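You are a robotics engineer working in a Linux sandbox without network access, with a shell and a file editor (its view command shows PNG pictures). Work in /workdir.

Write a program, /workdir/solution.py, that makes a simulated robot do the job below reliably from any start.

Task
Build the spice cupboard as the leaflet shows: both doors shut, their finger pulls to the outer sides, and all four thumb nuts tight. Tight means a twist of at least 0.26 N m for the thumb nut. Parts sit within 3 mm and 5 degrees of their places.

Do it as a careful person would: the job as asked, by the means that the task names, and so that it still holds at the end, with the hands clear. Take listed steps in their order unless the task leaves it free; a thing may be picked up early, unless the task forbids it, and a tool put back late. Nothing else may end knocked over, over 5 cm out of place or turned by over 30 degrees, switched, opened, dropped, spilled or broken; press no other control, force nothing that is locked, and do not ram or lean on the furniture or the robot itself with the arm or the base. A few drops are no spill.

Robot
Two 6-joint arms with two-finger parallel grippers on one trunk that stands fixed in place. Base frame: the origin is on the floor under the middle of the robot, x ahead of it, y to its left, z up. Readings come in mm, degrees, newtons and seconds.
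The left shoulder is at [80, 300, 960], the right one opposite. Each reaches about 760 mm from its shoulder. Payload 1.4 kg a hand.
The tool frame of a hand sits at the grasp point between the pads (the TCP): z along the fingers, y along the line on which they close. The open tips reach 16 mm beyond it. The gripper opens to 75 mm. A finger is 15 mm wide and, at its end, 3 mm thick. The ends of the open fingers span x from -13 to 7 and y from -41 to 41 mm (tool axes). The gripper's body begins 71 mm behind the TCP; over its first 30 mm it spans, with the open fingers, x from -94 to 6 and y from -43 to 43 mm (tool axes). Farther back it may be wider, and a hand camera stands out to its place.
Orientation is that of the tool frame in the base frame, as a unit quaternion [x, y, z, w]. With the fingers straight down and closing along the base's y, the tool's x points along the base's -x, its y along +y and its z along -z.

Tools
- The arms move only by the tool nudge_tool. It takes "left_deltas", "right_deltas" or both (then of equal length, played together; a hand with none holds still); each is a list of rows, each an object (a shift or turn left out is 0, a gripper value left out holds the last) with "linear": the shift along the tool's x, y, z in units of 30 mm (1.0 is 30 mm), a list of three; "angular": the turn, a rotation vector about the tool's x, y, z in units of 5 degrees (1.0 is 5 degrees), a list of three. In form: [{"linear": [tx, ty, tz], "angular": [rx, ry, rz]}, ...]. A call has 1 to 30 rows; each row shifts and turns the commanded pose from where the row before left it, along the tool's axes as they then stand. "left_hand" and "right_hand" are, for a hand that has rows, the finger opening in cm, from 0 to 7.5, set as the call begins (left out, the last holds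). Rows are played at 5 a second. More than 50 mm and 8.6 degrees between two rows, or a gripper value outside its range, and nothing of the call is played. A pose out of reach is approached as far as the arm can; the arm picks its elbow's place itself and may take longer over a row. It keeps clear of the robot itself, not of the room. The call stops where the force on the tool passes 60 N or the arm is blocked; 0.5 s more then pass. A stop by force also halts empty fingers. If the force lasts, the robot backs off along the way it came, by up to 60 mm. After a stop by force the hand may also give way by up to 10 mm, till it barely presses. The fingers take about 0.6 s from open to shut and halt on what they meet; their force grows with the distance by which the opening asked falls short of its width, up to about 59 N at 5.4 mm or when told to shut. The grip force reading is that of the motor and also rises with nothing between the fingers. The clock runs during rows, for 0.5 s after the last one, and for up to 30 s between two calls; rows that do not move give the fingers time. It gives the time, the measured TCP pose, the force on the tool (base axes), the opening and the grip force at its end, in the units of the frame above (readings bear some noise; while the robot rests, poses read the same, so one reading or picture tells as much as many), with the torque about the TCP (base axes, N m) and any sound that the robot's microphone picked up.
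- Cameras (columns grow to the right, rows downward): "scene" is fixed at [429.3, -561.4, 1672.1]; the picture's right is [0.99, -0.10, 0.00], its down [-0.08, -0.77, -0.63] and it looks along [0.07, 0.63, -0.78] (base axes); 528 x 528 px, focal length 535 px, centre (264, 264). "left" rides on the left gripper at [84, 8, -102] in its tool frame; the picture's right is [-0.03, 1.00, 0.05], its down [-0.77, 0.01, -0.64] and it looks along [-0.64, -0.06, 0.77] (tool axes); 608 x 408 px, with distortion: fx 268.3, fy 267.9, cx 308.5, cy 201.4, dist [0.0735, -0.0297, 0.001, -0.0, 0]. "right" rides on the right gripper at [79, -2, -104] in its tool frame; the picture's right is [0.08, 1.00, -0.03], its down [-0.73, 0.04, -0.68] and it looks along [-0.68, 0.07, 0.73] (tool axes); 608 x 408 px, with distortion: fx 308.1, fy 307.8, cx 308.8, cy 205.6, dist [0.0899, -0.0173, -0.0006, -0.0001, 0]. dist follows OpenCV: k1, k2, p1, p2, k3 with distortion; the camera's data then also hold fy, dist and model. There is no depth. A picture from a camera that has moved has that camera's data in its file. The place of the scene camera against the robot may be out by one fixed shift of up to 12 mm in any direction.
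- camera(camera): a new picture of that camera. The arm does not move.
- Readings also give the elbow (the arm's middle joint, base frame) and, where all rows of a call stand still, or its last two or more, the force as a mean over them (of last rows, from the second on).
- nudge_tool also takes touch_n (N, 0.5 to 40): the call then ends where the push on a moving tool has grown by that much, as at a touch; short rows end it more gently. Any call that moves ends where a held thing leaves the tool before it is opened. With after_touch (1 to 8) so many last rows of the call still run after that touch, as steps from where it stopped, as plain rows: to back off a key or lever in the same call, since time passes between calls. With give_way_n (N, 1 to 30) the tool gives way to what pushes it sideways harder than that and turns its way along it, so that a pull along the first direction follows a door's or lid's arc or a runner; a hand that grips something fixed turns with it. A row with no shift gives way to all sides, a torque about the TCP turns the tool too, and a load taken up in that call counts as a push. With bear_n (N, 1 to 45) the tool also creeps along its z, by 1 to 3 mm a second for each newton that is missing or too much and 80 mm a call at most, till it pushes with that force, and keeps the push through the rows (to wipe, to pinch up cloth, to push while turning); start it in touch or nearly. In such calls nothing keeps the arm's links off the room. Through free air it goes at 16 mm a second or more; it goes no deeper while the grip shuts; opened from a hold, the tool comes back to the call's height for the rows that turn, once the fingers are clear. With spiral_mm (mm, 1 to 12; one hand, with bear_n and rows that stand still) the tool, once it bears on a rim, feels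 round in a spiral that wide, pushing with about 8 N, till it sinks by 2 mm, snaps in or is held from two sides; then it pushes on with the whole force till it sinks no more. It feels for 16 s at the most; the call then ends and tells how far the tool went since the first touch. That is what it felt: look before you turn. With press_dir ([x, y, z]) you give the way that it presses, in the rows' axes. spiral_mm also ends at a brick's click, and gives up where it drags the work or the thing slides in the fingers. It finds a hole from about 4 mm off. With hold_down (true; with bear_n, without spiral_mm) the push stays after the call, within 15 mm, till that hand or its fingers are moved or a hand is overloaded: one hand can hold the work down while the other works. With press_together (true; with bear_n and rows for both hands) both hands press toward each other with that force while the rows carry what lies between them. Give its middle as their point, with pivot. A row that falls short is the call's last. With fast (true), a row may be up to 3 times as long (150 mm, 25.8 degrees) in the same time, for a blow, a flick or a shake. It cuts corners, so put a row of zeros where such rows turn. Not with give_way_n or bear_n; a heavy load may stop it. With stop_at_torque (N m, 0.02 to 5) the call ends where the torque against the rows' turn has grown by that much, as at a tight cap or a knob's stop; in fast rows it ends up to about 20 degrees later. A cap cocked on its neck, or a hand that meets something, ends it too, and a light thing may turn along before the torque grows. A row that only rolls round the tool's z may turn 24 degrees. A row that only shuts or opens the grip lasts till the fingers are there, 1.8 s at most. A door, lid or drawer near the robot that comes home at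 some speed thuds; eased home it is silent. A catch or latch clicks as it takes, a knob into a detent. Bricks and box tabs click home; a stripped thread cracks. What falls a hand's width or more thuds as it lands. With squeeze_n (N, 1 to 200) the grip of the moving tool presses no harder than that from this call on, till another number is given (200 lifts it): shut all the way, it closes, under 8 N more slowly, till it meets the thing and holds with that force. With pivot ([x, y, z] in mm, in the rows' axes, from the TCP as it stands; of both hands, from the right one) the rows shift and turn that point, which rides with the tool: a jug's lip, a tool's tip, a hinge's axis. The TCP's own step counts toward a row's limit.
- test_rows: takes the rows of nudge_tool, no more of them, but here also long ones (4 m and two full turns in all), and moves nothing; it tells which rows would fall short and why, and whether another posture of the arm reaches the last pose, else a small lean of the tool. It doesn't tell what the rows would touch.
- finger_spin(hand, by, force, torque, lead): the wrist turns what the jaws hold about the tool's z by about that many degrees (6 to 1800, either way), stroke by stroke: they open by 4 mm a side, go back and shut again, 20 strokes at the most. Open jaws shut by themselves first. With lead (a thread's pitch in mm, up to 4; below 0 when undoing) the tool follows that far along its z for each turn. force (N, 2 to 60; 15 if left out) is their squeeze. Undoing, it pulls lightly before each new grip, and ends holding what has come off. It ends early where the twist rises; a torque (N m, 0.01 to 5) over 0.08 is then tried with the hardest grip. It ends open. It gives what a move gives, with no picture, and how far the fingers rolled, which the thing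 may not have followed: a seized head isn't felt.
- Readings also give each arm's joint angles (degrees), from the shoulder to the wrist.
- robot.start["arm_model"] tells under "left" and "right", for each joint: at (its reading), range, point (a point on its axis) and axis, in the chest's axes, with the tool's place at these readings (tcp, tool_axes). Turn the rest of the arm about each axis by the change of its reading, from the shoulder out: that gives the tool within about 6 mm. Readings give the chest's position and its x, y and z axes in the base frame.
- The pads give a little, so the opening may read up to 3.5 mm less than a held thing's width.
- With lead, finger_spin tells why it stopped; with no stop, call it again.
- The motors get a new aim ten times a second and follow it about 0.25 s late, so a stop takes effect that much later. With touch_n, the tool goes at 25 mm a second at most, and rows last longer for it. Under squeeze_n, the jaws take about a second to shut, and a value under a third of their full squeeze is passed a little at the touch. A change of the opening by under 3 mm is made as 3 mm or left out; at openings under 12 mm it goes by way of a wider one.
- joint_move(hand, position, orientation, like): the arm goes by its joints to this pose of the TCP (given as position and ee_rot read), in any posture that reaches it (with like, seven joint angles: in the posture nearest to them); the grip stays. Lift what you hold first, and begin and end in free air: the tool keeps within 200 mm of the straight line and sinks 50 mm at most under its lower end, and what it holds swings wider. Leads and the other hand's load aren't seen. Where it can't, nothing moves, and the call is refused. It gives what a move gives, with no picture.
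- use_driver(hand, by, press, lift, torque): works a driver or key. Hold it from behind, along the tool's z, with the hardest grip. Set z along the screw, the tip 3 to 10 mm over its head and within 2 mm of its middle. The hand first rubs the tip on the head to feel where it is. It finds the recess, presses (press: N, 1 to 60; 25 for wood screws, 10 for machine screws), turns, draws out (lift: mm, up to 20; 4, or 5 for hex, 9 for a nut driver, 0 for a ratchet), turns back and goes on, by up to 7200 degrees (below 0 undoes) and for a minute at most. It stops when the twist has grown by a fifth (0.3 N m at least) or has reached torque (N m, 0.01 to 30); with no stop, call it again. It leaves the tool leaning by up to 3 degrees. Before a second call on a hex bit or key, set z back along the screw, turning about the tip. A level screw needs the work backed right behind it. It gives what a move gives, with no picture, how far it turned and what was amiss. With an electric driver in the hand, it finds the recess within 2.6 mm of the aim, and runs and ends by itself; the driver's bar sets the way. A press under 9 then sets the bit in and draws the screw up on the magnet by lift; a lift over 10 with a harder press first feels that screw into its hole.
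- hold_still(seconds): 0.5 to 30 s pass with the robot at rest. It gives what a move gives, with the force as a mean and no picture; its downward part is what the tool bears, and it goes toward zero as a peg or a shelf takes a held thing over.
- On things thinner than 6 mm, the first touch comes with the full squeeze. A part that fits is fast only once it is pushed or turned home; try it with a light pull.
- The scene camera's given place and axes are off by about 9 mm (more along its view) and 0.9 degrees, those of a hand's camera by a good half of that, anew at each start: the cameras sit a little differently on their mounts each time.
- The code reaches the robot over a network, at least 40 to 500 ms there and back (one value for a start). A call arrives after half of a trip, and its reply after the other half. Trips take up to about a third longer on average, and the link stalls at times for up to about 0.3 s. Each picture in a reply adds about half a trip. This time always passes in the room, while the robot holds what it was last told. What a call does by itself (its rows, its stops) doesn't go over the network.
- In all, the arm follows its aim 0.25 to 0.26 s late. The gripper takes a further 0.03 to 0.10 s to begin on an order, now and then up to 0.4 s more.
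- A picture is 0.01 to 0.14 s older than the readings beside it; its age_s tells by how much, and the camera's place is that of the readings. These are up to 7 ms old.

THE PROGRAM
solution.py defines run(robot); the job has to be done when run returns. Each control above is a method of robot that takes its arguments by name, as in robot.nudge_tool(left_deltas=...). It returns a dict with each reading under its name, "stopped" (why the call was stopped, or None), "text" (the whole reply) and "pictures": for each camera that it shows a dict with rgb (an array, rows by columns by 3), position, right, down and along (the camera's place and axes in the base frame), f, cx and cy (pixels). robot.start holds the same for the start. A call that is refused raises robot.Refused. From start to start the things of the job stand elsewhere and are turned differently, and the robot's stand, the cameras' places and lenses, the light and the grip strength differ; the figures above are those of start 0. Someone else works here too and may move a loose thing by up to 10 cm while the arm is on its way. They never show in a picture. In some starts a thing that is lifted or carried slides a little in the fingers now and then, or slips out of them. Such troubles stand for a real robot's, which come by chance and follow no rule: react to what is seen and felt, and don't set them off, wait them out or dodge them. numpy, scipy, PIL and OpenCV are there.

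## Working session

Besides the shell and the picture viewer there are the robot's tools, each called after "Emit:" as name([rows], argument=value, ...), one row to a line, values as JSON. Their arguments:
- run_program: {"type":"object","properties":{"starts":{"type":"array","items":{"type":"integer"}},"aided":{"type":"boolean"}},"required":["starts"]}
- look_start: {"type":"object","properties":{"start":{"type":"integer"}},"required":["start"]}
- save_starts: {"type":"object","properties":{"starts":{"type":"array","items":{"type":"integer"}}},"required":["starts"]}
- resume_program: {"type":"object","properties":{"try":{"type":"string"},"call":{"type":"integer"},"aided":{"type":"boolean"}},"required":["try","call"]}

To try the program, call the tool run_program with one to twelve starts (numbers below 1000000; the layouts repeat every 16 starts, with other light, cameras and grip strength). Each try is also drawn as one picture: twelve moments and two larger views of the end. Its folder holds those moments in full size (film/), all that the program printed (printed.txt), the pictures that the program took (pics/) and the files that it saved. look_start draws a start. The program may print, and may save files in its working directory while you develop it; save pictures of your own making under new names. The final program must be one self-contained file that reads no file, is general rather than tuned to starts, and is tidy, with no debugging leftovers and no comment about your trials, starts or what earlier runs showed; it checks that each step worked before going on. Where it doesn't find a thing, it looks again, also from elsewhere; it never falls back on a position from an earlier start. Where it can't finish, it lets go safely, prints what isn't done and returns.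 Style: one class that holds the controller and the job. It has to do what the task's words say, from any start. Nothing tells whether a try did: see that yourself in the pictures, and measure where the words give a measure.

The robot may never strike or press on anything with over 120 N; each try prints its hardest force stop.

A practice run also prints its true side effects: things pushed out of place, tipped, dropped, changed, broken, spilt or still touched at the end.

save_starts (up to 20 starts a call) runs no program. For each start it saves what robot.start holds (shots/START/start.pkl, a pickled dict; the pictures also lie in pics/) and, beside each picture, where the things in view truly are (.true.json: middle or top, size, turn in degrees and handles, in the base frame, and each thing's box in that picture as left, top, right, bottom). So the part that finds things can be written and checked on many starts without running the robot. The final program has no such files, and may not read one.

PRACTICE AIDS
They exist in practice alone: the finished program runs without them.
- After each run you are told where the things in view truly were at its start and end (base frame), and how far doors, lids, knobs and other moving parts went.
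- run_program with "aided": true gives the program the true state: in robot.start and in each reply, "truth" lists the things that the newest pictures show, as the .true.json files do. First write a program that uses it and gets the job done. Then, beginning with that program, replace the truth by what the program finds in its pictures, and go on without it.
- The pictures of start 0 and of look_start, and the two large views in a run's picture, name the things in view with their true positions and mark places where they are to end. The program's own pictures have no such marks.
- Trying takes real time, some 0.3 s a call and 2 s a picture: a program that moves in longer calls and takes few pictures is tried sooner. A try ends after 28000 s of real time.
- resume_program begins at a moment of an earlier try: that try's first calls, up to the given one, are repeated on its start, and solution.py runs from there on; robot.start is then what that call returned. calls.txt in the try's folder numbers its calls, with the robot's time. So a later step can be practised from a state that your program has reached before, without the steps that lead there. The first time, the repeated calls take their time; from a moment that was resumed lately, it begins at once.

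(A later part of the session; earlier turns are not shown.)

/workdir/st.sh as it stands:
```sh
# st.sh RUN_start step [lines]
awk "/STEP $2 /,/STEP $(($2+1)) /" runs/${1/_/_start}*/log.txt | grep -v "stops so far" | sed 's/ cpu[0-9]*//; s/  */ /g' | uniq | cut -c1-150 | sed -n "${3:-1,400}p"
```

Emit:
run_program(starts=[141,142,145,146,148,151,152,153,155,159], aided=true)

```text
start 141: the program ran to its end; ended at 3177 s after 1265 calls; force stops 0; side effects: none; picture: runs/026_start141/film.png
truly, at the start (base frame, mm): double track middle [520.0, 395.0, 738.0], turned -86.0 degrees; short plank middle [251.0, 387.0, 768.0], turned -166.0 degrees; short plank middle [260.0, 348.0, 768.0], turned -166.0 degrees; short plank middle [269.0, 309.0, 768.0], turned -166.0 degrees; notched shelf middle [304.0, -39.0, 745.0], turned 109.0 degrees; short plank middle [279.0, 269.0, 768.0], turned -166.0 degrees; long plank middle [393.0, 342.0, 768.0], turned 110.0 degrees; long plank middle [433.0, 356.0, 768.0], turned 110.0 degrees; cabinet top middle [690.0, -284.0, 762.0], turned -122.0 degrees; sliding door middle [231.0, 469.0, 800.0], turned 14.0 degrees; sliding door middle [240.0, 429.0, 800.0], turned 14.0 degrees; corner post middle [419.0, -202.0, 804.0], turned 7.0 degrees; hanging rail middle [668.0, 434.0, 746.0], turned 68.0 degrees; corner post middle [427.0, -257.0, 804.0], turned 98.0 degrees; corner post middle [435.0, -312.0, 804.0], turned -174.0 degrees; corner post middle [444.0, -367.0, 804.0], turned 98.0 degrees
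truly, at the end (base frame, mm): double track middle [451.0, 48.0, 763.0], turned 101.0 degrees; short plank middle [520.0, -56.0, 856.0], turned -169.0 degrees; notched shelf middle [506.0, 59.0, 829.0], turned -79.0 degrees; short plank middle [521.0, -56.0, 787.0], turned 11.0 degrees; cabinet top middle [498.0, 57.0, 895.0], turned -79.0 degrees; sliding door middle [439.0, 97.0, 823.0], turned -79.0 degrees; sliding door middle [464.0, -3.0, 823.0], turned 101.0 degrees; hanging rail middle [546.0, 66.0, 909.0], turned -79.0 degrees; corner post middle [429.0, 162.0, 820.0], turned 101.0 degrees; corner post middle [567.0, -47.0, 820.0], turned -169.0 degrees; corner post middle [473.0, -65.0, 820.0], turned -169.0 degrees; thumb nut middle [523.0, 180.0, 905.0], turned 150.0 degrees; thumb nut middle [567.0, -46.0, 905.0], turned 178.0 degrees; thumb nut middle [429.0, 162.0, 902.0], turned -90.0 degrees; thumb nut middle [473.0, -65.0, 902.0], turned -67.0 degrees; plank holder middle [255.0, 367.0, 743.0], turned -77.0 degrees

start 142: the program ran to its end; ended at 3326 s after 1164 calls; force stops 0; side effects: none; picture: runs/026_start142/film.png
truly, at the start (base frame, mm): double track middle [445.0, 610.0, 743.0], turned -77.0 degrees; short plank middle [242.0, 521.0, 773.0], turned -153.0 degrees; short plank middle [261.0, 484.0, 773.0], turned 26.0 degrees; short plank middle [279.0, 447.0, 773.0], turned -153.0 degrees; notched shelf middle [315.0, 158.0, 749.0], turned 109.0 degrees; short plank middle [298.0, 411.0, 773.0], turned -153.0 degrees; long plank middle [369.0, 504.0, 773.0], turned 121.0 degrees; long plank middle [406.0, 526.0, 773.0], turned 121.0 degrees; cabinet top middle [679.0, -56.0, 764.0], turned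 -164.0 degrees; sliding door middle [204.0, 597.0, 806.0], turned 27.0 degrees; sliding door middle [222.0, 560.0, 806.0], turned 27.0 degrees; corner post middle [467.0, -25.0, 810.0], turned 98.0 degrees; hanging rail middle [578.0, 625.0, 750.0], turned 79.0 degrees; corner post middle [475.0, -82.0, 810.0], turned 98.0 degrees; corner post middle [483.0, -138.0, 810.0], turned 98.0 degrees; corner post middle [491.0, -194.0, 810.0], turned 98.0 degrees
truly, at the end (base frame, mm): double track middle [447.0, 244.0, 768.0], turned 104.0 degrees; short plank middle [524.0, 142.0, 863.0], turned -166.0 degrees; notched shelf middle [503.0, 258.0, 836.0], turned -76.0 degrees; short plank middle [524.0, 142.0, 793.0], turned -166.0 degrees; cabinet top middle [495.0, 256.0, 903.0], turned -76.0 degrees; sliding door middle [433.0, 296.0, 829.0], turned -76.0 degrees; sliding door middle [463.0, 193.0, 829.0], turned 104.0 degrees; hanging rail middle [544.0, 268.0, 917.0], turned -76.0 degrees; corner post middle [419.0, 359.0, 827.0], turned 104.0 degrees; corner post middle [571.0, 154.0, 827.0], turned -164.0 degrees; corner post middle [476.0, 130.0, 827.0], turned 105.0 degrees; thumb nut middle [513.0, 382.0, 912.0], turned -48.0 degrees; thumb nut middle [571.0, 155.0, 912.0], turned 121.0 degrees; thumb nut middle [418.0, 358.0, 910.0], turned -141.0 degrees; thumb nut middle [476.0, 130.0, 910.0], turned -144.0 degrees; plank holder middle [252.0, 502.0, 747.0], turned -63.0 degrees

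start 145: the program ran to its end; ended at 3281 s after 1653 calls; force stops 0; side effects: none; picture: runs/026_start145/film.png
truly, at the start (base frame, mm): double track middle [600.0, 339.0, 731.0], turned -90.0 degrees; short plank middle [358.0, 383.0, 763.0], turned 175.0 degrees; short plank middle [355.0, 339.0, 763.0], turned 175.0 degrees; short plank middle [351.0, 295.0, 763.0], turned 175.0 degrees; notched shelf middle [334.0, 3.0, 738.0], turned 95.0 degrees; short plank middle [347.0, 251.0, 763.0], turned 175.0 degrees; long plank middle [482.0, 362.0, 763.0], turned 74.0 degrees; long plank middle [527.0, 349.0, 763.0], turned 74.0 degrees; cabinet top middle [611.0, -419.0, 755.0], turned 64.0 degrees; sliding door middle [366.0, 475.0, 799.0], turned -5.0 degrees; sliding door middle [362.0, 431.0, 799.0], turned -5.0 degrees; corner post middle [496.0, -224.0, 803.0], turned 73.0 degrees; hanging rail middle [641.0, 341.0, 739.0], turned -91.0 degrees; corner post middle [481.0, -283.0, 803.0], turned 76.0 degrees; corner post middle [466.0, -342.0, 803.0], turned 76.0 degrees; corner post middle [451.0, -401.0, 803.0], turned 76.0 degrees
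truly, at the end (base frame, mm): double track middle [464.0, 8.0, 758.0], turned 87.0 degrees; short plank middle [524.0, 131.0, 860.0], turned 177.0 degrees; short plank middle [511.0, -121.0, 860.0], turned 177.0 degrees; short plank middle [523.0, 131.0, 784.0], turned 177.0 degrees; notched shelf middle [526.0, 5.0, 831.0], turned -93.0 degrees; short plank middle [510.0, -121.0, 784.0], turned -3.0 degrees; cabinet top middle [517.0, 5.0, 903.0], turned -93.0 degrees; sliding door middle [464.0, 66.0, 823.0], turned -93.0 degrees; sliding door middle [464.0, -50.0, 823.0], turned 87.0 degrees; corner post middle [576.0, 129.0, 821.0], turned 89.0 degrees; hanging rail middle [571.0, 3.0, 918.0], turned -93.0 degrees; corner post middle [563.0, -123.0, 821.0], turned 87.0 degrees; corner post middle [471.0, 134.0, 821.0], turned 177.0 degrees; corner post middle [457.0, -118.0, 821.0], turned 177.0 degrees; thumb nut middle [576.0, 129.0, 913.0], turned 116.0 degrees; thumb nut middle [466.0, -341.0, 751.0], turned -145.0 degrees

start 146: the program ran to its end; ended at 3065 s after 1304 calls; force stops 0; side effects: none; picture: runs/026_start146/film.png
truly, at the start (base frame, mm): double track middle [738.0, 419.0, 745.0], turned -53.0 degrees; short plank middle [326.0, 416.0, 775.0], turned -170.0 degrees; short plank middle [333.0, 376.0, 775.0], turned -170.0 degrees; short plank middle [340.0, 336.0, 775.0], turned -170.0 degrees; notched shelf middle [367.0, 77.0, 752.0], turned 78.0 degrees; short plank middle [347.0, 295.0, 775.0], turned -170.0 degrees; long plank middle [470.0, 433.0, 775.0], turned 97.0 degrees; long plank middle [513.0, 438.0, 775.0], turned 97.0 degrees; cabinet top middle [594.0, -208.0, 767.0], turned -74.0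 degrees; sliding door middle [312.0, 500.0, 809.0], turned 10.0 degrees; sliding door middle [319.0, 460.0, 809.0], turned 10.0 degrees; corner post middle [416.0, -161.0, 812.0], turned 102.0 degrees; hanging rail middle [590.0, 403.0, 753.0], turned -79.0 degrees; corner post middle [428.0, -216.0, 812.0], turned 15.0 degrees; corner post middle [440.0, -271.0, 812.0], turned 14.0 degrees; corner post middle [452.0, -326.0, 812.0], turned 102.0 degrees
truly, at the end (base frame, mm): double track middle [488.0, 91.0, 771.0], turned -85.0 degrees; short plank middle [525.0, 212.0, 865.0], turned -175.0 degrees; short plank middle [525.0, 212.0, 795.0], turned -175.0 degrees; notched shelf middle [545.0, 96.0, 838.0], turned -84.0 degrees; cabinet top middle [537.0, 95.0, 905.0], turned -84.0 degrees; sliding door middle [481.0, 144.0, 831.0], turned -84.0 degrees; sliding door middle [496.0, 38.0, 831.0], turned 95.0 degrees; corner post middle [573.0, 217.0, 829.0], turned -174.0 degrees; hanging rail middle [586.0, 100.0, 919.0], turned -84.0 degrees; corner post middle [476.0, 208.0, 829.0], turned 96.0 degrees; corner post middle [499.0, -26.0, 829.0], turned 6.0 degrees; thumb nut middle [573.0, 217.0, 914.0], turned -157.0 degrees; thumb nut middle [596.0, -16.0, 914.0], turned -160.0 degrees; thumb nut middle [476.0, 208.0, 912.0], turned -52.0 degrees; plank holder middle [330.0, 396.0, 750.0], turned -80.0 degrees; post board middle [402.0, -249.0, 750.0], turned -78.0 degrees

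start 148: the program ran to its end; ended at 4471 s after 1744 calls; force stops 0; side effects: none; picture: runs/026_start148/film.png
truly, at the start (base frame, mm): double track middle [522.0, 139.0, 731.0], turned -173.0 degrees; short plank middle [378.0, 332.0, 760.0], turned -175.0 degrees; short plank middle [381.0, 292.0, 760.0], turned -175.0 degrees; short plank middle [385.0, 252.0, 760.0], turned -175.0 degrees; notched shelf middle [372.0, -32.0, 737.0], turned -91.0 degrees; short plank middle [389.0, 212.0, 760.0], turned -175.0 degrees; long plank middle [481.0, 326.0, 760.0], turned 85.0 degrees; long plank middle [523.0, 322.0, 760.0], turned 85.0 degrees; cabinet top middle [577.0, -396.0, 755.0], turned -89.0 degrees; sliding door middle [370.0, 414.0, 793.0], turned 5.0 degrees; sliding door middle [374.0, 375.0, 793.0], turned 5.0 degrees; corner post middle [441.0, -252.0, 796.0], turned 87.0 degrees; hanging rail middle [732.0, 282.0, 738.0], turned 47.0 degrees; corner post middle [438.0, -307.0, 796.0], turned 87.0 degrees; corner post middle [435.0, -362.0, 796.0], turned 87.0 degrees; corner post middle [432.0, -417.0, 796.0], turned 87.0 degrees
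truly, at the end (base frame, mm): double track middle [521.0, -32.0, 756.0], turned 89.0 degrees; short plank middle [568.0, -146.0, 848.0], turned 0.0 degrees; notched shelf middle [577.0, -31.0, 821.0], turned -90.0 degrees; short plank middle [569.0, -146.0, 779.0], turned 180.0 degrees; cabinet top middle [569.0, -32.0, 887.0], turned -90.0 degrees; sliding door middle [519.0, 21.0, 815.0], turned -91.0 degrees; sliding door middle [524.0, -83.0, 815.0], turned 89.0 degrees; hanging rail middle [617.0, -32.0, 901.0], turned -90.0 degrees; corner post middle [522.0, 84.0, 813.0], turned 180.0 degrees; corner post middle [616.0, -146.0, 813.0], turned 91.0 degrees; corner post middle [521.0, -146.0, 813.0], turned -180.0 degrees; thumb nut middle [617.0, 83.0, 896.0], turned 156.0 degrees; thumb nut middle [616.0, -146.0, 896.0], turned 143.0 degrees; thumb nut middle [522.0, 83.0, 893.0], turned 40.0 degrees; thumb nut middle [521.0, -145.0, 893.0], turned 50.0 degrees; plank holder middle [379.0, 310.0, 736.0], turned -84.0 degrees

start 151: the program ran to its end; ended at 3758 s after 1457 calls; force stops 0; side effects: none; picture: runs/026_start151/film.png
truly, at the start (base frame, mm): double track middle [663.0, 329.0, 735.0], turned -113.0 degrees; short plank middle [403.0, 323.0, 766.0], turned 173.0 degrees; short plank middle [398.0, 281.0, 766.0], turned 173.0 degrees; short plank middle [393.0, 239.0, 766.0], turned 173.0 degrees; notched shelf middle [381.0, -50.0, 742.0], turned 93.0 degrees; short plank middle [387.0, 197.0, 766.0], turned 173.0 degrees; long plank middle [539.0, 324.0, 766.0], turned 75.0 degrees; long plank middle [582.0, 313.0, 766.0], turned 75.0 degrees; cabinet top middle [624.0, -429.0, 758.0], turned -155.0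 degrees; sliding door middle [413.0, 410.0, 801.0], turned -7.0 degrees; sliding door middle [408.0, 368.0, 801.0], turned -7.0 degrees; corner post middle [433.0, -285.0, 804.0], turned 69.0 degrees; hanging rail middle [785.0, 287.0, 743.0], turned 109.0 degrees; corner post middle [413.0, -340.0, 804.0], turned 69.0 degrees; corner post middle [392.0, -395.0, 804.0], turned 69.0 degrees; corner post middle [371.0, -449.0, 804.0], turned 69.0 degrees
truly, at the end (base frame, mm): double track middle [528.0, -16.0, 761.0], turned 83.0 degrees; short plank middle [564.0, -141.0, 859.0], turned -6.0 degrees; notched shelf middle [587.0, -22.0, 831.0], turned -97.0 degrees; short plank middle [564.0, -141.0, 786.0], turned -6.0 degrees; cabinet top middle [577.0, -20.0, 900.0], turned -96.0 degrees; sliding door middle [532.0, 39.0, 824.0], turned -97.0 degrees; sliding door middle [525.0, -68.0, 824.0], turned 83.0 degrees; hanging rail middle [630.0, -28.0, 915.0], turned -96.0 degrees; corner post middle [614.0, -147.0, 822.0], turned 85.0 degrees; corner post middle [541.0, 105.0, 822.0], turned -6.0 degrees; corner post middle [514.0, -136.0, 822.0], turned 84.0 degrees; thumb nut middle [641.0, 94.0, 910.0], turned -63.0 degrees; thumb nut middle [614.0, -147.0, 910.0], turned 4.0 degrees; thumb nut middle [541.0, 105.0, 907.0], turned 156.0 degrees; thumb nut middle [514.0, -135.0, 907.0], turned 139.0 degrees; post board middle [366.0, -352.0, 740.0], turned -111.0 degrees

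start 152: the program ran to its end; ended at 2902 s after 1252 calls; force stops 0; side effects: none; picture: runs/026_start152/film.png
truly, at the start (base frame, mm): double track middle [647.0, 297.0, 732.0], turned -92.0 degrees; short plank middle [416.0, 301.0, 761.0], turned 173.0 degrees; short plank middle [421.0, 261.0, 761.0], turned 173.0 degrees; short plank middle [417.0, 222.0, 761.0], turned 173.0 degrees; notched shelf middle [385.0, 7.0, 738.0], turned -93.0 degrees; short plank middle [412.0, 183.0, 761.0], turned 173.0 degrees; long plank middle [523.0, 290.0, 761.0], turned 86.0 degrees; long plank middle [564.0, 287.0, 761.0], turned 86.0 degrees; cabinet top middle [662.0, -407.0, 751.0], turned 63.0 degrees; sliding door middle [435.0, 382.0, 793.0], turned -7.0 degrees; sliding door middle [430.0, 343.0, 793.0], turned -7.0 degrees; corner post middle [362.0, -187.0, 797.0], turned 91.0 degrees; hanging rail middle [697.0, 215.0, 739.0], turned -111.0 degrees; corner post middle [363.0, -241.0, 797.0], turned 91.0 degrees; corner post middle [364.0, -296.0, 797.0], turned 91.0 degrees; corner post middle [364.0, -350.0, 797.0], turned 91.0 degrees
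truly, at the end (base frame, mm): double track middle [485.0, -1.0, 756.0], turned 78.0 degrees; short plank middle [554.0, 99.0, 847.0], turned 168.0 degrees; short plank middle [554.0, 99.0, 780.0], turned 168.0 degrees; notched shelf middle [538.0, -13.0, 821.0], turned -102.0 degrees; short plank middle [507.0, -121.0, 780.0], turned 168.0 degrees; cabinet top middle [531.0, -12.0, 886.0], turned -102.0 degrees; sliding door middle [493.0, 50.0, 815.0], turned -102.0 degrees; sliding door middle [477.0, -53.0, 815.0], turned 78.0 degrees; corner post middle [600.0, 89.0, 812.0], turned 170.0 degrees; hanging rail middle [578.0, -22.0, 900.0], turned -102.0 degrees; corner post middle [509.0, 109.0, 812.0], turned 168.0 degrees; corner post middle [461.0, -112.0, 812.0], turned 78.0 degrees; corner post middle [553.0, -131.0, 812.0], turned 80.0 degrees; thumb nut middle [600.0, 89.0, 895.0], turned -169.0 degrees; thumb nut middle [553.0, -131.0, 895.0], turned -146.0 degrees; thumb nut middle [508.0, 109.0, 892.0], turned -56.0 degrees

start 153: the program ran to its end; ended at 3054 s after 1185 calls; force stops 0; side effects: none; picture: runs/026_start153/film.png
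truly, at the start (base frame, mm): double track middle [518.0, 365.0, 743.0], turned -89.0 degrees; short plank middle [272.0, 388.0, 772.0], turned -166.0 degrees; short plank middle [282.0, 350.0, 772.0], turned -166.0 degrees; short plank middle [292.0, 312.0, 772.0], turned -166.0 degrees; notched shelf middle [312.0, 41.0, 749.0], turned -86.0 degrees; short plank middle [302.0, 274.0, 772.0], turned -166.0 degrees; long plank middle [386.0, 347.0, 772.0], turned 115.0 degrees; long plank middle [424.0, 364.0, 772.0], turned 115.0 degrees; cabinet top middle [618.0, -348.0, 764.0], turned 52.0 degrees; sliding door middle [252.0, 468.0, 804.0], turned 14.0 degrees; sliding door middle [262.0, 430.0, 804.0], turned 14.0 degrees; corner post middle [390.0, -202.0, 808.0], turned 94.0 degrees; hanging rail middle [634.0, 406.0, 750.0], turned -62.0 degrees; corner post middle [394.0, -256.0, 808.0], turned 94.0 degrees; corner post middle [398.0, -311.0, 808.0], turned 94.0 degrees; corner post middle [402.0, -365.0, 808.0], turned 94.0 degrees
truly, at the end (base frame, mm): double track middle [446.0, 44.0, 767.0], turned -82.0 degrees; short plank middle [508.0, -62.0, 858.0], turned -172.0 degrees; notched shelf middle [501.0, 51.0, 832.0], turned -82.0 degrees; short plank middle [509.0, -61.0, 791.0], turned 8.0 degrees; cabinet top middle [493.0, 50.0, 897.0], turned -82.0 degrees; sliding door middle [436.0, 94.0, 826.0], turned -82.0 degrees; sliding door middle [455.0, -6.0, 826.0], turned 98.0 degrees; hanging rail middle [540.0, 56.0, 911.0], turned -82.0 degrees; corner post middle [431.0, 156.0, 823.0], turned 98.0 degrees; corner post middle [462.0, -68.0, 823.0], turned 98.0 degrees; corner post middle [555.0, -55.0, 823.0], turned -172.0 degrees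; thumb nut middle [524.0, 169.0, 906.0], turned 69.0 degrees; thumb nut middle [555.0, -55.0, 906.0], turned -129.0 degrees; thumb nut middle [431.0, 156.0, 903.0], turned -101.0 degrees; thumb nut middle [462.0, -68.0, 903.0], turned -62.0 degrees; plank holder middle [277.0, 369.0, 748.0], turned -76.0 degrees

start 155: the program ran to its end; ended at 3556 s after 1446 calls; force stops 0; side effects: none; picture: runs/026_start155/film.png
truly, at the start (base frame, mm): double track middle [532.0, 524.0, 731.0], turned -83.0 degrees; short plank middle [299.0, 505.0, 764.0], turned -178.0 degrees; short plank middle [300.0, 460.0, 764.0], turned -178.0 degrees; short plank middle [302.0, 416.0, 764.0], turned -178.0 degrees; notched shelf middle [323.0, 142.0, 738.0], turned 93.0 degrees; short plank middle [303.0, 371.0, 764.0], turned -178.0 degrees; long plank middle [424.0, 498.0, 764.0], turned 104.0 degrees; long plank middle [469.0, 510.0, 764.0], turned 104.0 degrees; cabinet top middle [707.0, -226.0, 756.0], turned -179.0 degrees; sliding door middle [297.0, 598.0, 800.0], turned 2.0 degrees; sliding door middle [298.0, 553.0, 800.0], turned 2.0 degrees; corner post middle [395.0, -86.0, 804.0], turned 93.0 degrees; hanging rail middle [606.0, 507.0, 739.0], turned -74.0 degrees; corner post middle [398.0, -147.0, 804.0], turned 93.0 degrees; corner post middle [402.0, -209.0, 804.0], turned 93.0 degrees; corner post middle [406.0, -270.0, 804.0], turned 91.0 degrees
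truly, at the end (base frame, mm): double track middle [467.0, 154.0, 758.0], turned 96.0 degrees; short plank middle [535.0, 34.0, 785.0], turned -173.0 degrees; notched shelf middle [529.0, 161.0, 832.0], turned -83.0 degrees; short plank middle [535.0, 33.0, 862.0], turned -173.0 degrees; cabinet top middle [521.0, 162.0, 905.0], turned -83.0 degrees; sliding door middle [457.0, 212.0, 825.0], turned -83.0 degrees; sliding door middle [477.0, 97.0, 825.0], turned 96.0 degrees; hanging rail middle [574.0, 166.0, 921.0], turned -83.0 degrees; corner post middle [588.0, 40.0, 822.0], turned 97.0 degrees; corner post middle [452.0, 282.0, 822.0], turned -173.0 degrees; corner post middle [482.0, 28.0, 822.0], turned 7.0 degrees; thumb nut middle [482.0, 28.0, 912.0], turned -23.0 degrees; thumb nut middle [558.0, 294.0, 915.0], turned 119.0 degrees; thumb nut middle [452.0, 281.0, 912.0], turned 3.0 degrees; thumb nut middle [588.0, 40.0, 915.0], turned 121.0 degrees; plank holder middle [300.0, 483.0, 736.0], turned -88.0 degrees

start 159: the program ran to its end; ended at 3110 s after 1273 calls; force stops 0; side effects: none; picture: runs/026_start159/film.png
truly, at the start (base frame, mm): double track middle [512.0, 428.0, 727.0], turned -79.0 degrees; short plank middle [276.0, 383.0, 760.0], turned -173.0 degrees; short plank middle [281.0, 339.0, 760.0], turned -173.0 degrees; short plank middle [286.0, 295.0, 760.0], turned -173.0 degrees; notched shelf middle [318.0, 56.0, 734.0], turned -87.0 degrees; short plank middle [291.0, 251.0, 760.0], turned -173.0 degrees; long plank middle [383.0, 402.0, 760.0], turned 92.0 degrees; long plank middle [430.0, 403.0, 760.0], turned 92.0 degrees; cabinet top middle [722.0, -285.0, 749.0], turned 115.0 degrees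; sliding door middle [265.0, 475.0, 796.0], turned 7.0 degrees; sliding door middle [270.0, 431.0, 796.0], turned 7.0 degrees; corner post middle [503.0, -121.0, 800.0], turned 106.0 degrees; hanging rail middle [575.0, 420.0, 735.0], turned 96.0 degrees; corner post middle [521.0, -180.0, 800.0], turned 106.0 degrees; corner post middle [538.0, -239.0, 800.0], turned 106.0 degrees; corner post middle [556.0, -298.0, 800.0], turned 106.0 degrees
truly, at the end (base frame, mm): double track middle [445.0, 71.0, 754.0], turned 97.0 degrees; short plank middle [482.0, 204.0, 857.0], turned 6.0 degrees; short plank middle [481.0, 204.0, 781.0], turned -173.0 degrees; notched shelf middle [507.0, 78.0, 827.0], turned -83.0 degrees; cabinet top middle [498.0, 77.0, 900.0], turned -83.0 degrees; sliding door middle [434.0, 129.0, 820.0], turned -83.0 degrees; sliding door middle [454.0, 15.0, 820.0], turned 97.0 degrees; corner post middle [534.0, 210.0, 817.0], turned -172.0 degrees; hanging rail middle [551.0, 84.0, 916.0], turned -83.0 degrees; corner post middle [429.0, 198.0, 817.0], turned -173.0 degrees; corner post middle [460.0, -55.0, 817.0], turned -83.0 degrees; thumb nut middle [534.0, 211.0, 910.0], turned 80.0 degrees; thumb nut middle [429.0, 198.0, 907.0], turned 107.0 degrees; thumb nut middle [460.0, -54.0, 907.0], turned 140.0 degrees; plank holder middle [279.0, 361.0, 732.0], turned -83.0 degrees; long plank holder middle [406.0, 402.0, 732.0], turned -88.0 degrees
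```

```bash
cd /workdir; python sm.py 026 | sed 's/ m0\.[0-7]//g; s/ T\[[^]]*\]//g; s/ T?//g'
```

```text
026_start141 | 0pos@39 l e9 | 1pos@75 r e10 | 2pos@111 l e8 | 3pos@147 r e10 | 4lon@186 l e9 | 5sho@221 l > e5 <feel 5> | 6sho@272 l > e6 | 7tra@315 l e-0 <hover True 6> e10 | 8she@371 r-6 e8 | 9lon@405 l e6 | 10sho@440 l > e7 | 11sho@482 l > e10 | 12doo@529 l > e9 <shut -1.9> | 13doo@576 l e7 <shut 1.4> | 14top@609 r e6 | 15rai@644 l+6 <slid 13> e6 | 16nut@687 l e7 !796:stopped <tight 6.7 0.64> | 17nut@811 r e7 <tight 6.2 0.85> | 18nut@996 r e6 !1088:stopped <tight 6.8 0.60> | 19nut@1106 r e10 <tight 5.4 0.15> !1227:stopped <tight 6.7 0.60> <door 0.5> <door 0.6> END [1265 3176s cpu219]
026_start142 | 0pos@39 l e7 <feel 2> <feel 2> <feel 1> | 1pos@79 l e8 <feel 3> <feel 1> | 2pos@117 l e9 | 3pos@157 l e8 <feel 1> | 4lon@194 l e8 | 5sho@224 l > e7 | 6sho@267 l e10 | 7tra@293 l e6 | 8she@328 l e8 | 9lon@356 l <slid 8> e6 | 10sho@395 l > e6 | 11sho@440 l > > e7 | 12doo@495 l e8 <shut -2.4> m0.8 | 13doo@526 l e8 <shut 0.4> | 14top@555 r > e9 m0.9 | 15rai@599 l e12 | 16nut@638 l e2 e7 <tight 5.7 0.60> | 17nut@761 l {769 nut has moved away} l e10 <tight 5.7 0.62> | 18nut@931 l e8 !1020:stopped <tight 6.2 0.56> | 19nut@1034 r e11 <tight 6.0 0.57> <door 0.4> <door 0.3> END [1164 3326s cpu217]
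026_start145 | 0pos@39 l e8 | 1pos@73 r e3 e8 | 2pos@113 r e8 <feel 2> <feel 2> <feel 2> | 3pos@149 r e8 | 4lon@181 l > e7 <slid 6> e5 <slid 10> e7 <feel 24> | 5sho@280 l > e6 | 6sho@322 l <slid 8> <slid 8> e10 | 7tra@370 l+6 e7 | 8she@405 l+12 e7 | 9lon@441 l > e8 | 10sho@488 l > e0 e7 | 11sho@537 l e9 | 12doo@565 l > > e8 <shut -1.8> | 13doo@625 l e8 <shut 0.7> | 14top@657 r+30 e8 | 15rai@690 l-18 > e9 | 16nut@738 l e9 <tight 5.4 0.59> | 17nut@881 r {883 nut is not seen where it should be} {945 no nut was found} r e8 <tight 5.6 0.67> | 18nut@1066 r e6 <tight 5.5 0.61> | 19nut@1157 {1219 no nut was found} {1281 no nut was found} {1343 no nut was found} {1405 no nut was found} {1467 no nut was found} {1529 no nut was found} {1591 no nut was found} {1653 no nut was found} 
   RuntimeError: no nut was found END [1653 3281s cpu299]
026_start146 | 0pos@39 l e2 e8 | 1pos@81 r e9 | 2pos@120 l e2 e8 | 3pos@159 r e6 | 4lon@194 l > e6 | 5sho@244 l > e4 <feel 5> | 6sho@289 l e4 | 7tra@319 l-12 <slid 8> e8 | 8she@383 l-12 e8 | 9lon@421 l > e5 | 10sho@475 l > e6 | 11sho@520 l e6 | 12doo@554 l > > e8 <shut -0.4> | 13doo@614 l e5 <shut 1.1> | 14top@645 r > e7 | 15rai@691 l-12 e4 | 16nut@732 l e9 <tight 5.7 0.58> | 17nut@872 r e3 e9 <tight 6.0 0.66> | 18nut@1028 r e2 e7 <tight 5.5 0.56> | 19nut@1149 r e12 <tight 5.3 0.79> <door 0.3> <door 0.2> END [1304 3065s cpu230]
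026_start148 | 0pos@39 l e3 e9 <feel 1> | 1pos@86 r e0 e2 e0 e1 e1 e9 <feel 2> | 2pos@157 l e8 <feel 2> <feel 2> <feel 1> | 3pos@198 r e12 <feel 3> <feel 3> <feel 3> | 4lon@237 l > e6 | 5sho@281 r e-0 e0 e0 e0 e6 | 6sho@348 l e10 | 7tra@380 l+6 <slid 6> e4 | 8she@427 r-6 e9 | 9lon@458 l > e3 e4 <feel 5> | 10sho@516 l > e7 <feel 5> | 11sho@561 l > > e9 | 12doo@615 l > > e6 <shut -1.1> | 13doo@676 l e6 <shut 1.3> | 14top@709 r-6 e6 | 15rai@741 l+12 <slid 9> e5 <feel 12> <feel 13> <feel 14> <stuck 15> <slid 6> e2 e4 e2 e9 | 16nut@845 l e3 e2 e2 e3 e3 e3 e3 e3 e7 <tight 5.7 0.13> <tight 6.2 0.14> <tight 7.0 0.07> <tight 7.3 0.17> <tight 7.6 0.63> | 17nut@1174 r e3 e6 m0.8 <tight 7.0 0.16> <tight 7.3 0.22> <tight 7.6 0.57> | 18nut@1405 r e9 m0.9 <tight 7.1 0.11> <tight 7.5 0.59> | 19nut@1550 r e9 m1.0 <tight 7.0 0.11> !1681:stopped <tight 7.4 0.47> <tight 7.9 0.60> <door 0.3> <door 0.5> END [1744 4471s cpu230]
026_start151 | 0pos@39 l e7 <feel 3> <feel 3> | 1pos@74 r e9 <feel 2> | 2pos@111 r > e3 e3 e9 | 3pos@170 r e9 | 4lon@199 l > e8 <feel 15> <feel 15> | 5sho@251 l > e9 | 6sho@299 l e7 | 7tra@331 l+12 <slid 6> e5 | 8she@380 r > > e4 | 9lon@440 l > e7 | 10sho@495 l > e0 e6 | 11sho@538 l e8 | 12doo@567 l > > > e9 <shut -1.9> | 13doo@637 l e-0 e8 <shut 0.0> | 14top@680 r e5 | 15rai@713 l+42 > > > > e6 | 16nut@791 l e8 <tight 5.7 0.11> <tight 6.0 0.13> <tight 6.2 0.63> | 17nut@997 r e8 <tight 6.2 0.57> | 18nut@1171 r e5 !1289:stopped <tight 6.4 0.81> | 19nut@1308 r e3 e11 <tight 6.3 0.70> <door 0.9> <door 0.5> END [1457 3758s cpu242]
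026_start152 | 0pos@39 l e5 | 1pos@71 r e7 | 2pos@103 l e8 | 3pos@140 r e9 | 4lon@170 l > e8 | 5sho@215 l e9 | 6sho@254 l e8 | 7tra@291 l+12 e7 | 8she@351 r e7 | 9lon@383 l > e8 | 10sho@430 l e10 | 11sho@465 l e4 | 12doo@493 l e-0 e7 <shut -2.5> | 13doo@536 l e5 <shut 0.7> | 14top@567 r-18 {579 top has moved away} r-18 {609 top did not come between fingers} r-18 > > e9 | 15rai@671 l-36 > > e5 | 16nut@721 l e3 e8 !877:stopped <tight 5.3 0.57> | 17nut@895 r e9 !1004:stopped <tight 5.3 0.70> | 18nut@1026 r e10 !1122:stopped <tight 5.4 0.64> | 19nut@1142 r e10 <tight 5.2 0.62> <door 0.5> <door 0.5> END [1252 2902s cpu244]
026_start153 | 0pos@39 l e10 | 1pos@72 r e10 | 2pos@102 l e8 | 3pos@137 r e9 | 4lon@165 l e9 | 5sho@198 l > e6 | 6sho@239 l e9 | 7tra@267 l e2 e5 | 8she@316 l e4 | 9lon@346 l > > e8 | 10sho@404 l > e8 | 11sho@446 l > e9 | 12doo@495 l > > e7 <shut -1.6> | 13doo@549 l e8 <shut 1.2> | 14top@580 r+12 > > e9 | 15rai@648 l-12 e9 | 16nut@684 l e8 <tight 5.8 0.63> | 17nut@809 r e8 <tight 5.4 0.62> | 18nut@963 r e11 !1048:stopped <tight 5.7 0.63> | 19nut@1068 r e10 <tight 5.5 0.56> <door 0.1> <door 0.3> END [1185 3054s cpu222]
026_start155 | 0pos@39 l e10 | 1pos@73 l e6 <feel 3> <feel 3> <feel 3> | 2pos@109 l e3 e3 e8 <feel 3> <feel 2> <feel 2> | 3pos@164 r <slid 17> > > e9 <feel 2> <feel 1> | 4lon@237 l > e7 <feel 17> <feel 17> | 5sho@285 l e9 | 6sho@325 l e10 | 7tra@360 l e3 e8 | 8she@406 l <slid 10> e8 | 9lon@444 l > e4 e3 e8 | 10sho@513 l > e-0 e6 | 11sho@567 l > > e9 | 12doo@622 l e8 <shut -1.4> | 13doo@652 l <slid 10> <slid 7> e6 <shut 0.6> | 14top@698 r <slid 17> e9 | 15rai@738 l-24 e6 | 16nut@775 l {779 nut is not seen where it should be} l {794 nut is not seen where it should be} l e9 <tight 6.0 0.65> | 17nut@934 r e5 <tight 5.3 0.16> <tight 5.5 0.10> <tight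 6.0 0.63> | 18nut@1142 l {1145 nut is not seen where it should be} l e3 e7 <tight 6.5 0.58> | 19nut@1266 r {1268 nut is not seen where it should be} r e11 !1415:stopped <tight 6.0 0.61> <door 0.3> <door 0.3> END [1446 3556s cpu250]
026_start159 | 0pos@39 l e7 | 1pos@74 r e3 e7 | 2pos@116 r e6 | 3pos@149 r e8 <feel 52> <feel 53> <feel 53> | 4lon@186 l e7 | 5sho@221 l > e8 | 6sho@266 l > e8 | 7tra@311 l e8 | 8she@356 l e2 e8 | 9lon@399 l e7 | 10sho@433 l > e7 | 11sho@475 l > > e9 | 12doo@530 l > e9 <shut -0.4> | 13doo@582 l e7 <shut 0.7> | 14top@612 r-12 > > e7 | 15rai@673 l e5 | 16nut@708 l e4 e9 <tight 7.1 0.68> | 17nut@855 r e9 <tight 6.0 0.57> | 18nut@1035 r e10 !1129:stopped <tight 6.8 0.56> | 19nut@1149 r e8 <tight 5.7 0.56> <door 0.2> <door 0.4> END [1273 3110s cpu232]
```

```bash
cd /workdir && sh st.sh 026_145 17 1,75 | grep -av "look .* [01]\.[0-9][0-9]/[0-9]* 0\.[0-9][0-9]/[0-9]*$" ; sh st.sh 026_145 19 1,60 | head -40; sed -n 1,180p src/25_find.py; sed -n '/def look_around/,$p' src/25_find.py
```

```text
[881 2051s] STEP 17 nut
[881 2051s] PLAN nut right 0.8629755832358724 189 0.0
[883 2054s] look right nut 1.00/231 0.75/3247 0.12/145X
[883 2054s] TROUBLE the nut is not seen where it should be
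[890 2064s] locate nut 0.48/0.30 [ 464. -342. 23.]
[890 2064s] locate nut 0.33/0.21 [ 487. -229. 23.]
[896 2071s] locate nut 0.43/0.21 [ 452. -328. 23.]
[896 2071s] locate nut 0.37/0.23 [ 348. -340. 0.]
[902 2079s] locate nut 0.38/0.29 [ 437. -398. 23.]
[902 2079s] locate nut 0.38/0.26 [ 454. -340. 24.]
[908 2086s] locate nut 0.43/0.23 [ 754. -483. 23.]
[908 2086s] locate nut 0.39/0.19 [ 819. -336. 0.]
[914 2092s] locate nut 0.43/0.28 [ 464. -342. 23.]
[914 2092s] locate nut 0.42/0.32 [ 347. -389. 0.]
[921 2103s] locate nut 0.55/0.35 [422. 155. 0.]
[921 2103s] locate nut 0.45/0.30 [ 377. -167. 23.]
[927 2110s] locate nut 0.47/0.27 [420. 48. -0.]
[927 2110s] locate nut 0.43/0.27 [421. 26. 0.]
[933 2120s] look left 1.00/183 0.00/0X
[933 2120s] locate nut 0.44/0.26 [676. 187. -0.]
[933 2120s] locate nut 0.43/0.23 [687. 178. 0.]
[935 2122s] look left 1.00/183 0.00/0X
[939 2126s] locate nut 0.44/0.33 [399. 134. 23.]
[939 2126s] locate nut 0.43/0.34 [423. 161. -0.]
[941 2129s] look left 0.93/183 0.00/0X
[943 2131s] look left 0.88/183 0.00/0X
[945 2132s] look left 0.94/183 0.00/0X
[945 2132s] locate nut 0.47/0.26 [818. 163. 23.]
[945 2132s] locate nut 0.40/0.26 [820. 178. 23.]
[945 2132s] TROUBLE no nut was found
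[945 2132s] PLAN nut right 0.9474660305104086 189 0.0
[949 2142s] settle [-16.3 -14.5 34.2] [-1.7 1.1 -1.7] -> 0.08
[951 2146s] settle [-13.1 -8.1 27.2] -> 0.80
[953 2150s] settle [ 1. -0.3 0.5] -> 0.91
[954 2151s] gripped 25.8 26.260668032376657 [ 0.59 0. -0.41 -0. 0. 0. ]
[955 2153s] WAY right 0.002983424873908345 0.0 0.0 2.7085664960455653
[957 2156s] look right 0.88/2251
[959 2162s] watch [0.7 0.98 0.51] [0.38 0.4 0.18] moved [ 0.01 0.69 -0.13]
[960 2165s] settle [ 1.8 -0.2 24.5] -> 0.38
[961 2168s] settle [-0. -0.3 3.1] -> 1.75
[962 2168s] look right 0.87/2530
[964 2170s] watch [0.39 0.43 0.2 ] [0.36 0.38 0.16] moved [-0.24 -0.24 -0.09]
[968 2183s] settle [-0.8 -0.9 -2.7] [0.2 0.5 1.3] [-0.8 -0.4 -4.2] [ 0.8 0.3 -0.3] -> 0.48
[968 2183s] REPORT hover nut [ 0.21 0.38 12.68 0.04 -0.06 0.09] F [0.1, 0.0, -1.3] open 25.8
[1157 2674s] STEP 19 nut
[1160 2679s] look right 0.91/210 0.75/4005
[1162 2680s] look right 1.00/210 0.71/2475
[1164 2682s] look right 1.00/210 0.86/464
[1164 2682s] locate nut 0.49/0.27 [ 349. -381. 0.]
[1164 2682s] locate nut 0.48/0.27 [ 355. -358. 0.]
[1166 2686s] look right 1.00/210 0.73/1606
[1168 2688s] look right 1.00/210 0.00/0X
[1170 2690s] look right 1.00/210 0.83/1771
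[1170 2690s] locate nut 0.49/0.27 [413. -86. 0.]
[1170 2690s] locate nut 0.44/0.25 [ 465. -343. 23.]
[1172 2692s] look right 1.00/210 0.73/19
[1174 2693s] look right 1.00/210 0.74/1935
[1176 2697s] look right 1.00/210 0.85/544
[1176 2697s] locate nut 0.54/0.30 [ 463. -343. 23.]
[1176 2697s] locate nut 0.45/0.24 [ 476. -292. 24.]
[1178 2699s] look right 1.00/210 0.00/0X
[1180 2701s] look right 1.00/210 0.00/0X
[1182 2703s] look right 1.00/210 0.00/0X
[1182 2703s] locate nut 0.58/0.39 [ 811. -479. -0.]
[1182 2703s] locate nut 0.51/0.41 [ 468. -335. 23.]
[1184 2705s] look right 0.96/210 0.00/0X
[1186 2707s] look right 1.00/210 0.78/2623
[1188 2708s] look right 1.00/210 0.72/1349
[1188 2708s] locate nut 0.46/0.33 [ 347. -383. 0.]
[1188 2708s] locate nut 0.42/0.31 [ 354. -350. 0.]
[1191 2714s] look left 0.90/182 0.83/2401
[1193 2715s] look left 0.91/182 0.90/2649
[1195 2717s] look left 0.97/182 0.85/3050
[1195 2717s] locate nut 0.48/0.38 [422. 157. 0.]
[1195 2717s] locate nut 0.47/0.26 [409. -29. 0.]
[1197 2719s] look left 0.87/182 0.81/4070
[1199 2724s] look left 0.88/182 0.86/5237
[1201 2726s] look left 0.97/182 0.84/3670
[1201 2726s] locate nut 0.51/0.32 [421. 38. -0.]
[1201 2726s] locate nut 0.49/0.34 [424. 79. 0.]
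[1203 2729s] look left 1.00/182 0.59/104
[1205 2731s] look left 1.00/182 0.84/1523
[1207 2734s] look left 1.00/182 1.00/100
[1207 2734s] locate nut 0.41/0.19 [792. 237. 23.]
    # ------------------------------------------------------------ finding

    def fixed(self, views):
        """Earlier views, each with its camera held where it was found to be."""
        return [Record(**{**vars(view), "pose": view.place}) for view in views]

    def level_map(self, views, grid, height, tolerance, colour=None):
        """For a level plane over the bench: how well the views agree on an edge (in each direction) or a colour."""
        bench = self.where("bench")
        points = carry(bench, np.dstack([*grid, np.full(grid[0].shape, height)]).reshape(-1, 3))
        points = points.reshape(grid[0].shape + (3,))
        angles = np.arange(DIRECTIONS) * np.pi / DIRECTIONS
        total = np.zeros((1 if colour else DIRECTIONS,) + grid[0].shape, np.float32)
        count = np.full(grid[0].shape, 0.7, np.float32)
        for view in views:
            pose = self.camera_frame(view)[0]
            coarse = points[2::4, 2::4]
            middle, seen = self.project(view, pose, coarse)
            seen[seen] = ~self.hidden(pose[:3, 3], coarse[seen], self.screens(view))
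            slopes = np.stack([self.project(view, pose, coarse + bench[:3, k])[0] - middle for k in (0, 1)], -2)
            bins = self.direction_bins(np.c_[np.cos(angles), np.sin(angles)] @ slopes)
            i, j = np.nonzero(seen.repeat(4, 0).repeat(4, 1))
            pixels, inside = self.project(view, pose, points[i, j])
            i, j, (u, v) = i[inside], j[inside], (pixels[inside] + 0.5).astype(int).T
            weight = np.minimum(1, np.abs(np.linalg.det(slopes)) * 5).astype(np.float32)[i // 4, j // 4]
            if colour:
                value = view.colours[colour][v, u]
            else:
                near = np.maximum(0, 1 - view.distance * np.float32(0.1 / tolerance))
                chance = np.array([cv2.blur(n[::4, ::4], (9, 9)) for n in near])
                k = bins[i // 4, j // 4].T
                value = near[k, v, u] - 0.7 * chance[k, v // 4, u // 4]
            total[:, i, j] += value * weight
            count[i, j] += weight
        return total / count

    def template(self, kind, rest):
        """Points on the edges and the coloured patch that a part shows from above: place, direction and colour."""
        form = SHAPES[kind]
        size = self.scale ** form.scaled
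        points, along = carry(rest, form.edges[:, :3] * size), form.edges[:, 3:6] @ rest[:3, :3].T
        solids, steep = form.solids * (1, 1, 1, size) @ inverse(rest) + (0, 0, 0, 0.25), np.abs(along[:, 2]) > 0.5
        upper = np.bincount(form.labels, steep)[form.labels] == 0
        for eye in corners(lambda a, b: np.array([700 * a, 700 * b, 2000])):
            upper &= ~self.hidden(eye, points, solids)
        reach = np.cumsum(form.edges[:, 6] * upper)
        n = int(np.clip(reach[-1] / 6, 24, 100))
        chosen = np.searchsorted(reach, (np.arange(n) + 0.5) / n * reach[-1])
        points, angles, colours = points[chosen], np.arctan2(along[chosen, 1], along[chosen, 0]), [None] * n
        if form.colour:
            name, end = form.colour
            patch = carry(rest, np.linspace(end, np.multiply(end, (1, -1, 1)), 10) * size)
            return np.r_[points, patch], np.r_[angles, np.zeros(10)], colours + [name] * 10
        return points, angles, colours

    def guesses(self, kind, views, rests, area, yaws, tolerance=3.0):
        """Likely poses of a part that rests on the bench in one of these ways; the best first."""
        templates = [self.template(kind, rest) for rest in rests]
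        pad = 2 + int(max(np.linalg.norm(points[:, :2], axis=1).max() for points, _, _ in templates) / CELL)
        inner = (np.diff(area, axis=0)[0] / CELL).astype(int)
        grid = (np.indices((inner + 2 * pad + 4) // 4 * 4) - pad) * CELL + area[0][:, None, None]
        maps, found = {}, []
        for rest, (points, angles, colours) in zip(rests, templates):
            keys, n = [(round(z / 5), colour) for z, colour in zip(points[:, 2], colours)], colours.count(None)
            for key, z in zip(keys, points[:, 2]):
                if key not in maps:
                    maps[key] = self.level_map(views, grid, z, tolerance, key[1])
            for yaw in yaws:
                score, cells = np.zeros(inner, np.float32), np.round(carry(turn(2, yaw), points) / CELL).astype(int) + pad
                for key, (i, j, _), k in zip(keys, cells, np.round((angles + yaw) * DIRECTIONS / np.pi).astype(int)):
                    score += maps[key][k % len(maps[key]), i:i + inner[0], j:j + inner[1]]
                peaks = (score == cv2.dilate(score, np.ones((7, 7)))) & (score > max(0.07 * n, 0.5 * score.max()))
                found += [(score[i, j] / n, i, j, yaw, rest) for i, j in np.argwhere(peaks)]
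            found = sorted(found, key=lambda guess: -guess[0])[:2000]
        return [(score, shift(*area[0] + (CELL * i, CELL * j), 0) @ turn(2, yaw) @ rest) for score, i, j, yaw, rest in found]

    def erase(self, views, bodies):
        """Takes the edges that these bodies account for out of the views."""
        for view in views:
            shown = self.visible(view, bodies)
            if shown:
                e = self.outline(view, shown)
                view.distance = view.distance.copy()
                for middle, span, k in zip(e.pixels, e.span, self.direction_bins(e.span)):
                    ends = np.round([middle - span, middle + span]).astype(int).tolist()
                    for layer in range(k - 2, k + 3):
                        cv2.line(view.distance[layer % DIRECTIONS], *ends, 60, 4)

    def overlaps(self, body, pose):
        """Whether the body would lie inside another one."""
        out = body.shape.edges[:, :3] - body.shape.middle
        points = carry(self.where("bench") @ pose, (body.shape.middle + out - out.clip(-5, 5)) * self.size_of(body))
        others = [self.solids(other) for other in self.bodies + self.racks if other is not body]
        return bool(others) and (depth_in(np.concatenate(others), points) > 1.0).mean() > 0.03

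    def locate(self, body, views, guesses, spreads, tries=5):
        """Fits the body from each of the best distinct guesses; gives the fits, the best first."""
        fold = SYMMETRY.get(body.kind, 1) % 24
        tried, fits = [], []
        for score, guess in guesses:
            if any(np.linalg.norm(guess[:3, 3] - T[:3, 3]) < 0.15 * body.shape.radius + 5
                   and np.cos(fold * heading(guess @ inverse(T))) > 0.8 and guess[2, :3] @ T[2, :3] > 0.9 for T in tried):
                continue
            if self.overlaps(body, guess):
                continue
            tried.append(guess)
            self.attach(body, "bench", guess, spreads)
            fit = self.match(views, [body])
            fit.merit, fit.guess = fit.quality * fit.extent / (fit.extent + 40) + 0.3 * score, guess
            fits += [fit] if fit.extent else []
            if len(tried) == tries:
                break
        return sorted(fits, key=lambda f: -f.merit)

    def take_in(self, kind, views, leads):
        """Adds a thing to what is known, if the views, each by itself, bear out a guess. Earlier leads count more."""
        body = self.new_body(kind, np.eye(4), np.zeros(6))
        self.bodies.append(body)
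        best = Record(merit=FOUND, pose=None)
        for rank, (guesses, spreads) in enumerate(leads):
            for fit in self.locate(body, views, guesses, spreads, 4 + 6 * rank)[:2 + rank]:
                self.attach(body, "bench", fit.guess @ motion(fit.x[body.index]), np.minimum(spreads, (1.2, 1.2, 1.2, 0.5, 0.5, 0.4)))
                merit = self.merit([e.view for e in sorted(fit.outlines, key=lambda e: -e.length.sum())[:6]], body)
                self.note(kind, fit.merit, merit, body.pose)
                option = Record(merit=(merit + fit.merit) / 2 - 0.06 * rank, pose=body.pose, spreads=spreads)
                if option.merit > best.merit and (not rank or option.merit > 0.69 and self.lowest(body) > self.bench - 4):
                    best = option
        if best.pose is None:
            self.bodies.remove(body)
            self.x, self.P = self.x[:-6], self.P[:-6, :-6]
            return None
        self.attach(body, "bench", best.pose, np.multiply(best.spreads, 0.5))
        return body

    def merit(self, views, body):
        """How much of a body's outline is found, where each view is fitted by itself."""
        fits = [self.match([view], [body]) for view in views]
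        return sum(fit.quality * fit.extent for fit in fits) / (100 + sum(fit.extent for fit in fits))

    def area(self, kind):
        """The bounds on the bench within which things of this kind are laid out."""
        holders = [rack for rack in self.racks if (kind, rack.kind) == ("nut", "post rack")]
        tips = self.blocks(holders[0])[0][1] if holders else carry(self.where(self.base), box_corners(WHOLE_BENCH))
        return np.array([tips.min(0), tips.max(0)])[:, :2]

    @staticmethod
    def fallen(kind):
        """The ways in which a part may lie after a fall, also on other things, and how exact such a guess is."""
        form, rests = SHAPES[kind], []
        sides = np.ptp(form.bounds, axis=0)
        for roll, (rise, lift) in itertools.product(ROLLS[kind], PROPS):
            if abs(rise) < 0.4 * sides[1]:
                T = turn(0, rise / sides[1]) @ turn(1, roll * DEG) @ shift(*-form.middle)
                rests.append(shift(0, 0, lift - carry(T, box_corners(form.bounds))[:, 2].min()) @ T)
        return rests, np.r_[3, 3, 3, np.minimum(6, 400 / np.sqrt(sides @ sides - sides ** 2))]

    def discover(self, kind, views, area=None):
        """Looks for one more thing of this kind in these views; within a given area, however it lies."""
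        views = self.fixed(views)
        self.erase(views, self.bodies + self.racks)
        name = "full " + kind if kind in SLOTS else kind
        rests, spreads = RESTING.get(kind, RESTING["flat"])
        if area is None:
            ways, area = [(rests[:1], spreads)], self.area(kind)
        else:
            ways = [(rests, spreads)] + ([self.fallen(kind)] if kind in ROLLS else [])
        yaws = np.arange(0, 2 * np.pi / (2 if kind == "post" else SYMMETRY.get(kind, 1)), 6 / SHAPES[kind].radius)
        leads = [([(score, T) for score, T in self.guesses(name, views, self.sized(rests), area, yaws, 1 + spreads[0])
                   if np.hypot(T[0, 3] - 60, abs(T[1, 3]) - 300) < 810], spreads) for rests, spreads in ways]
        body = self.take_in(name, views, leads)
        if body and kind in SLOTS:
            self.racks.append(self.bodies.pop())
            body.kind, body.shape = kind, SHAPES[kind]
            parts = [self.new_body(part, self.sized(T), RACK_PLAY[part], body) for part, T in SLOTS[kind]]
            self.bodies += parts
            for part in parts:
                part.slot = body, part.pose
                self.accept(self.match(views, [part]))
        return body

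    def look_around(self, spot):
        """Three new views of a spot on the bench."""
        self.park(OTHER[nearer_hand(spot)])
        for _ in range(3):
            self.look_over(nearer_hand(spot), np.r_[spot[:2], self.bench], 300.0)
        return self.fixed(self.views[-3:])

    def confirm(self, part):
        """Looks at a find from three more sides, and forgets it unless they bear it out."""
        merit = self.merit(self.look_around(self.middle(part)), part)
        self.say('CONFIRM', part.kind, '%.2f' % merit)
        if merit < (0.55 if part.kind in ("nut", "post") else 0.66):
            self.bodies.remove(part)
        return part in self.bodies

    def search_for(self, kind):
        """Looks for a thing from new places: first where it was lost, then all over the bench."""
        spots = carry(self.where(self.base), [(x, y, 0) for x, y in sorted(SEARCH_SPOTS, key=lambda p: -p[1] * LIES.get(kind, 0))])
        for spot in self.lost_at.get(kind, []) * 2 + [self.area(kind).mean(0)] * (kind == "nut") + list(spots):
            body = self.discover(kind, self.look_around(spot), spot[:2] + np.array([[-210], [210]]))
            if body and (kind in SLOTS or self.confirm(body)):
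                return body
        raise RuntimeError(f"no {kind} was found")

    def refind(self, part):
        """Finds a part again that is not where it was: in its rack, which may have moved, or else on the bench."""
        spot = self.middle(part)
        if part.slot and np.linalg.norm(spot - self.middle(rack := part.slot[0])) < 250:
            self.attach(part, *part.slot, RACK_PLAY[part.kind])
            views, racked = self.look_around(self.middle(part)), [body for body in self.bodies if body.parent is rack]
            for far in (1, 4):
                self.accept(self.match_widely(views, racked + [rack], rack.index, np.array([10, 10, 0, 0, 0, 3 * DEG]) * far))
            if self.follow(views, part) and self.match(views, [part]).quality > 0.65:
                return
        self.bodies.remove(part)
        self.lost_at[part.kind] = [spot]
        self.search_for(part.kind)
```

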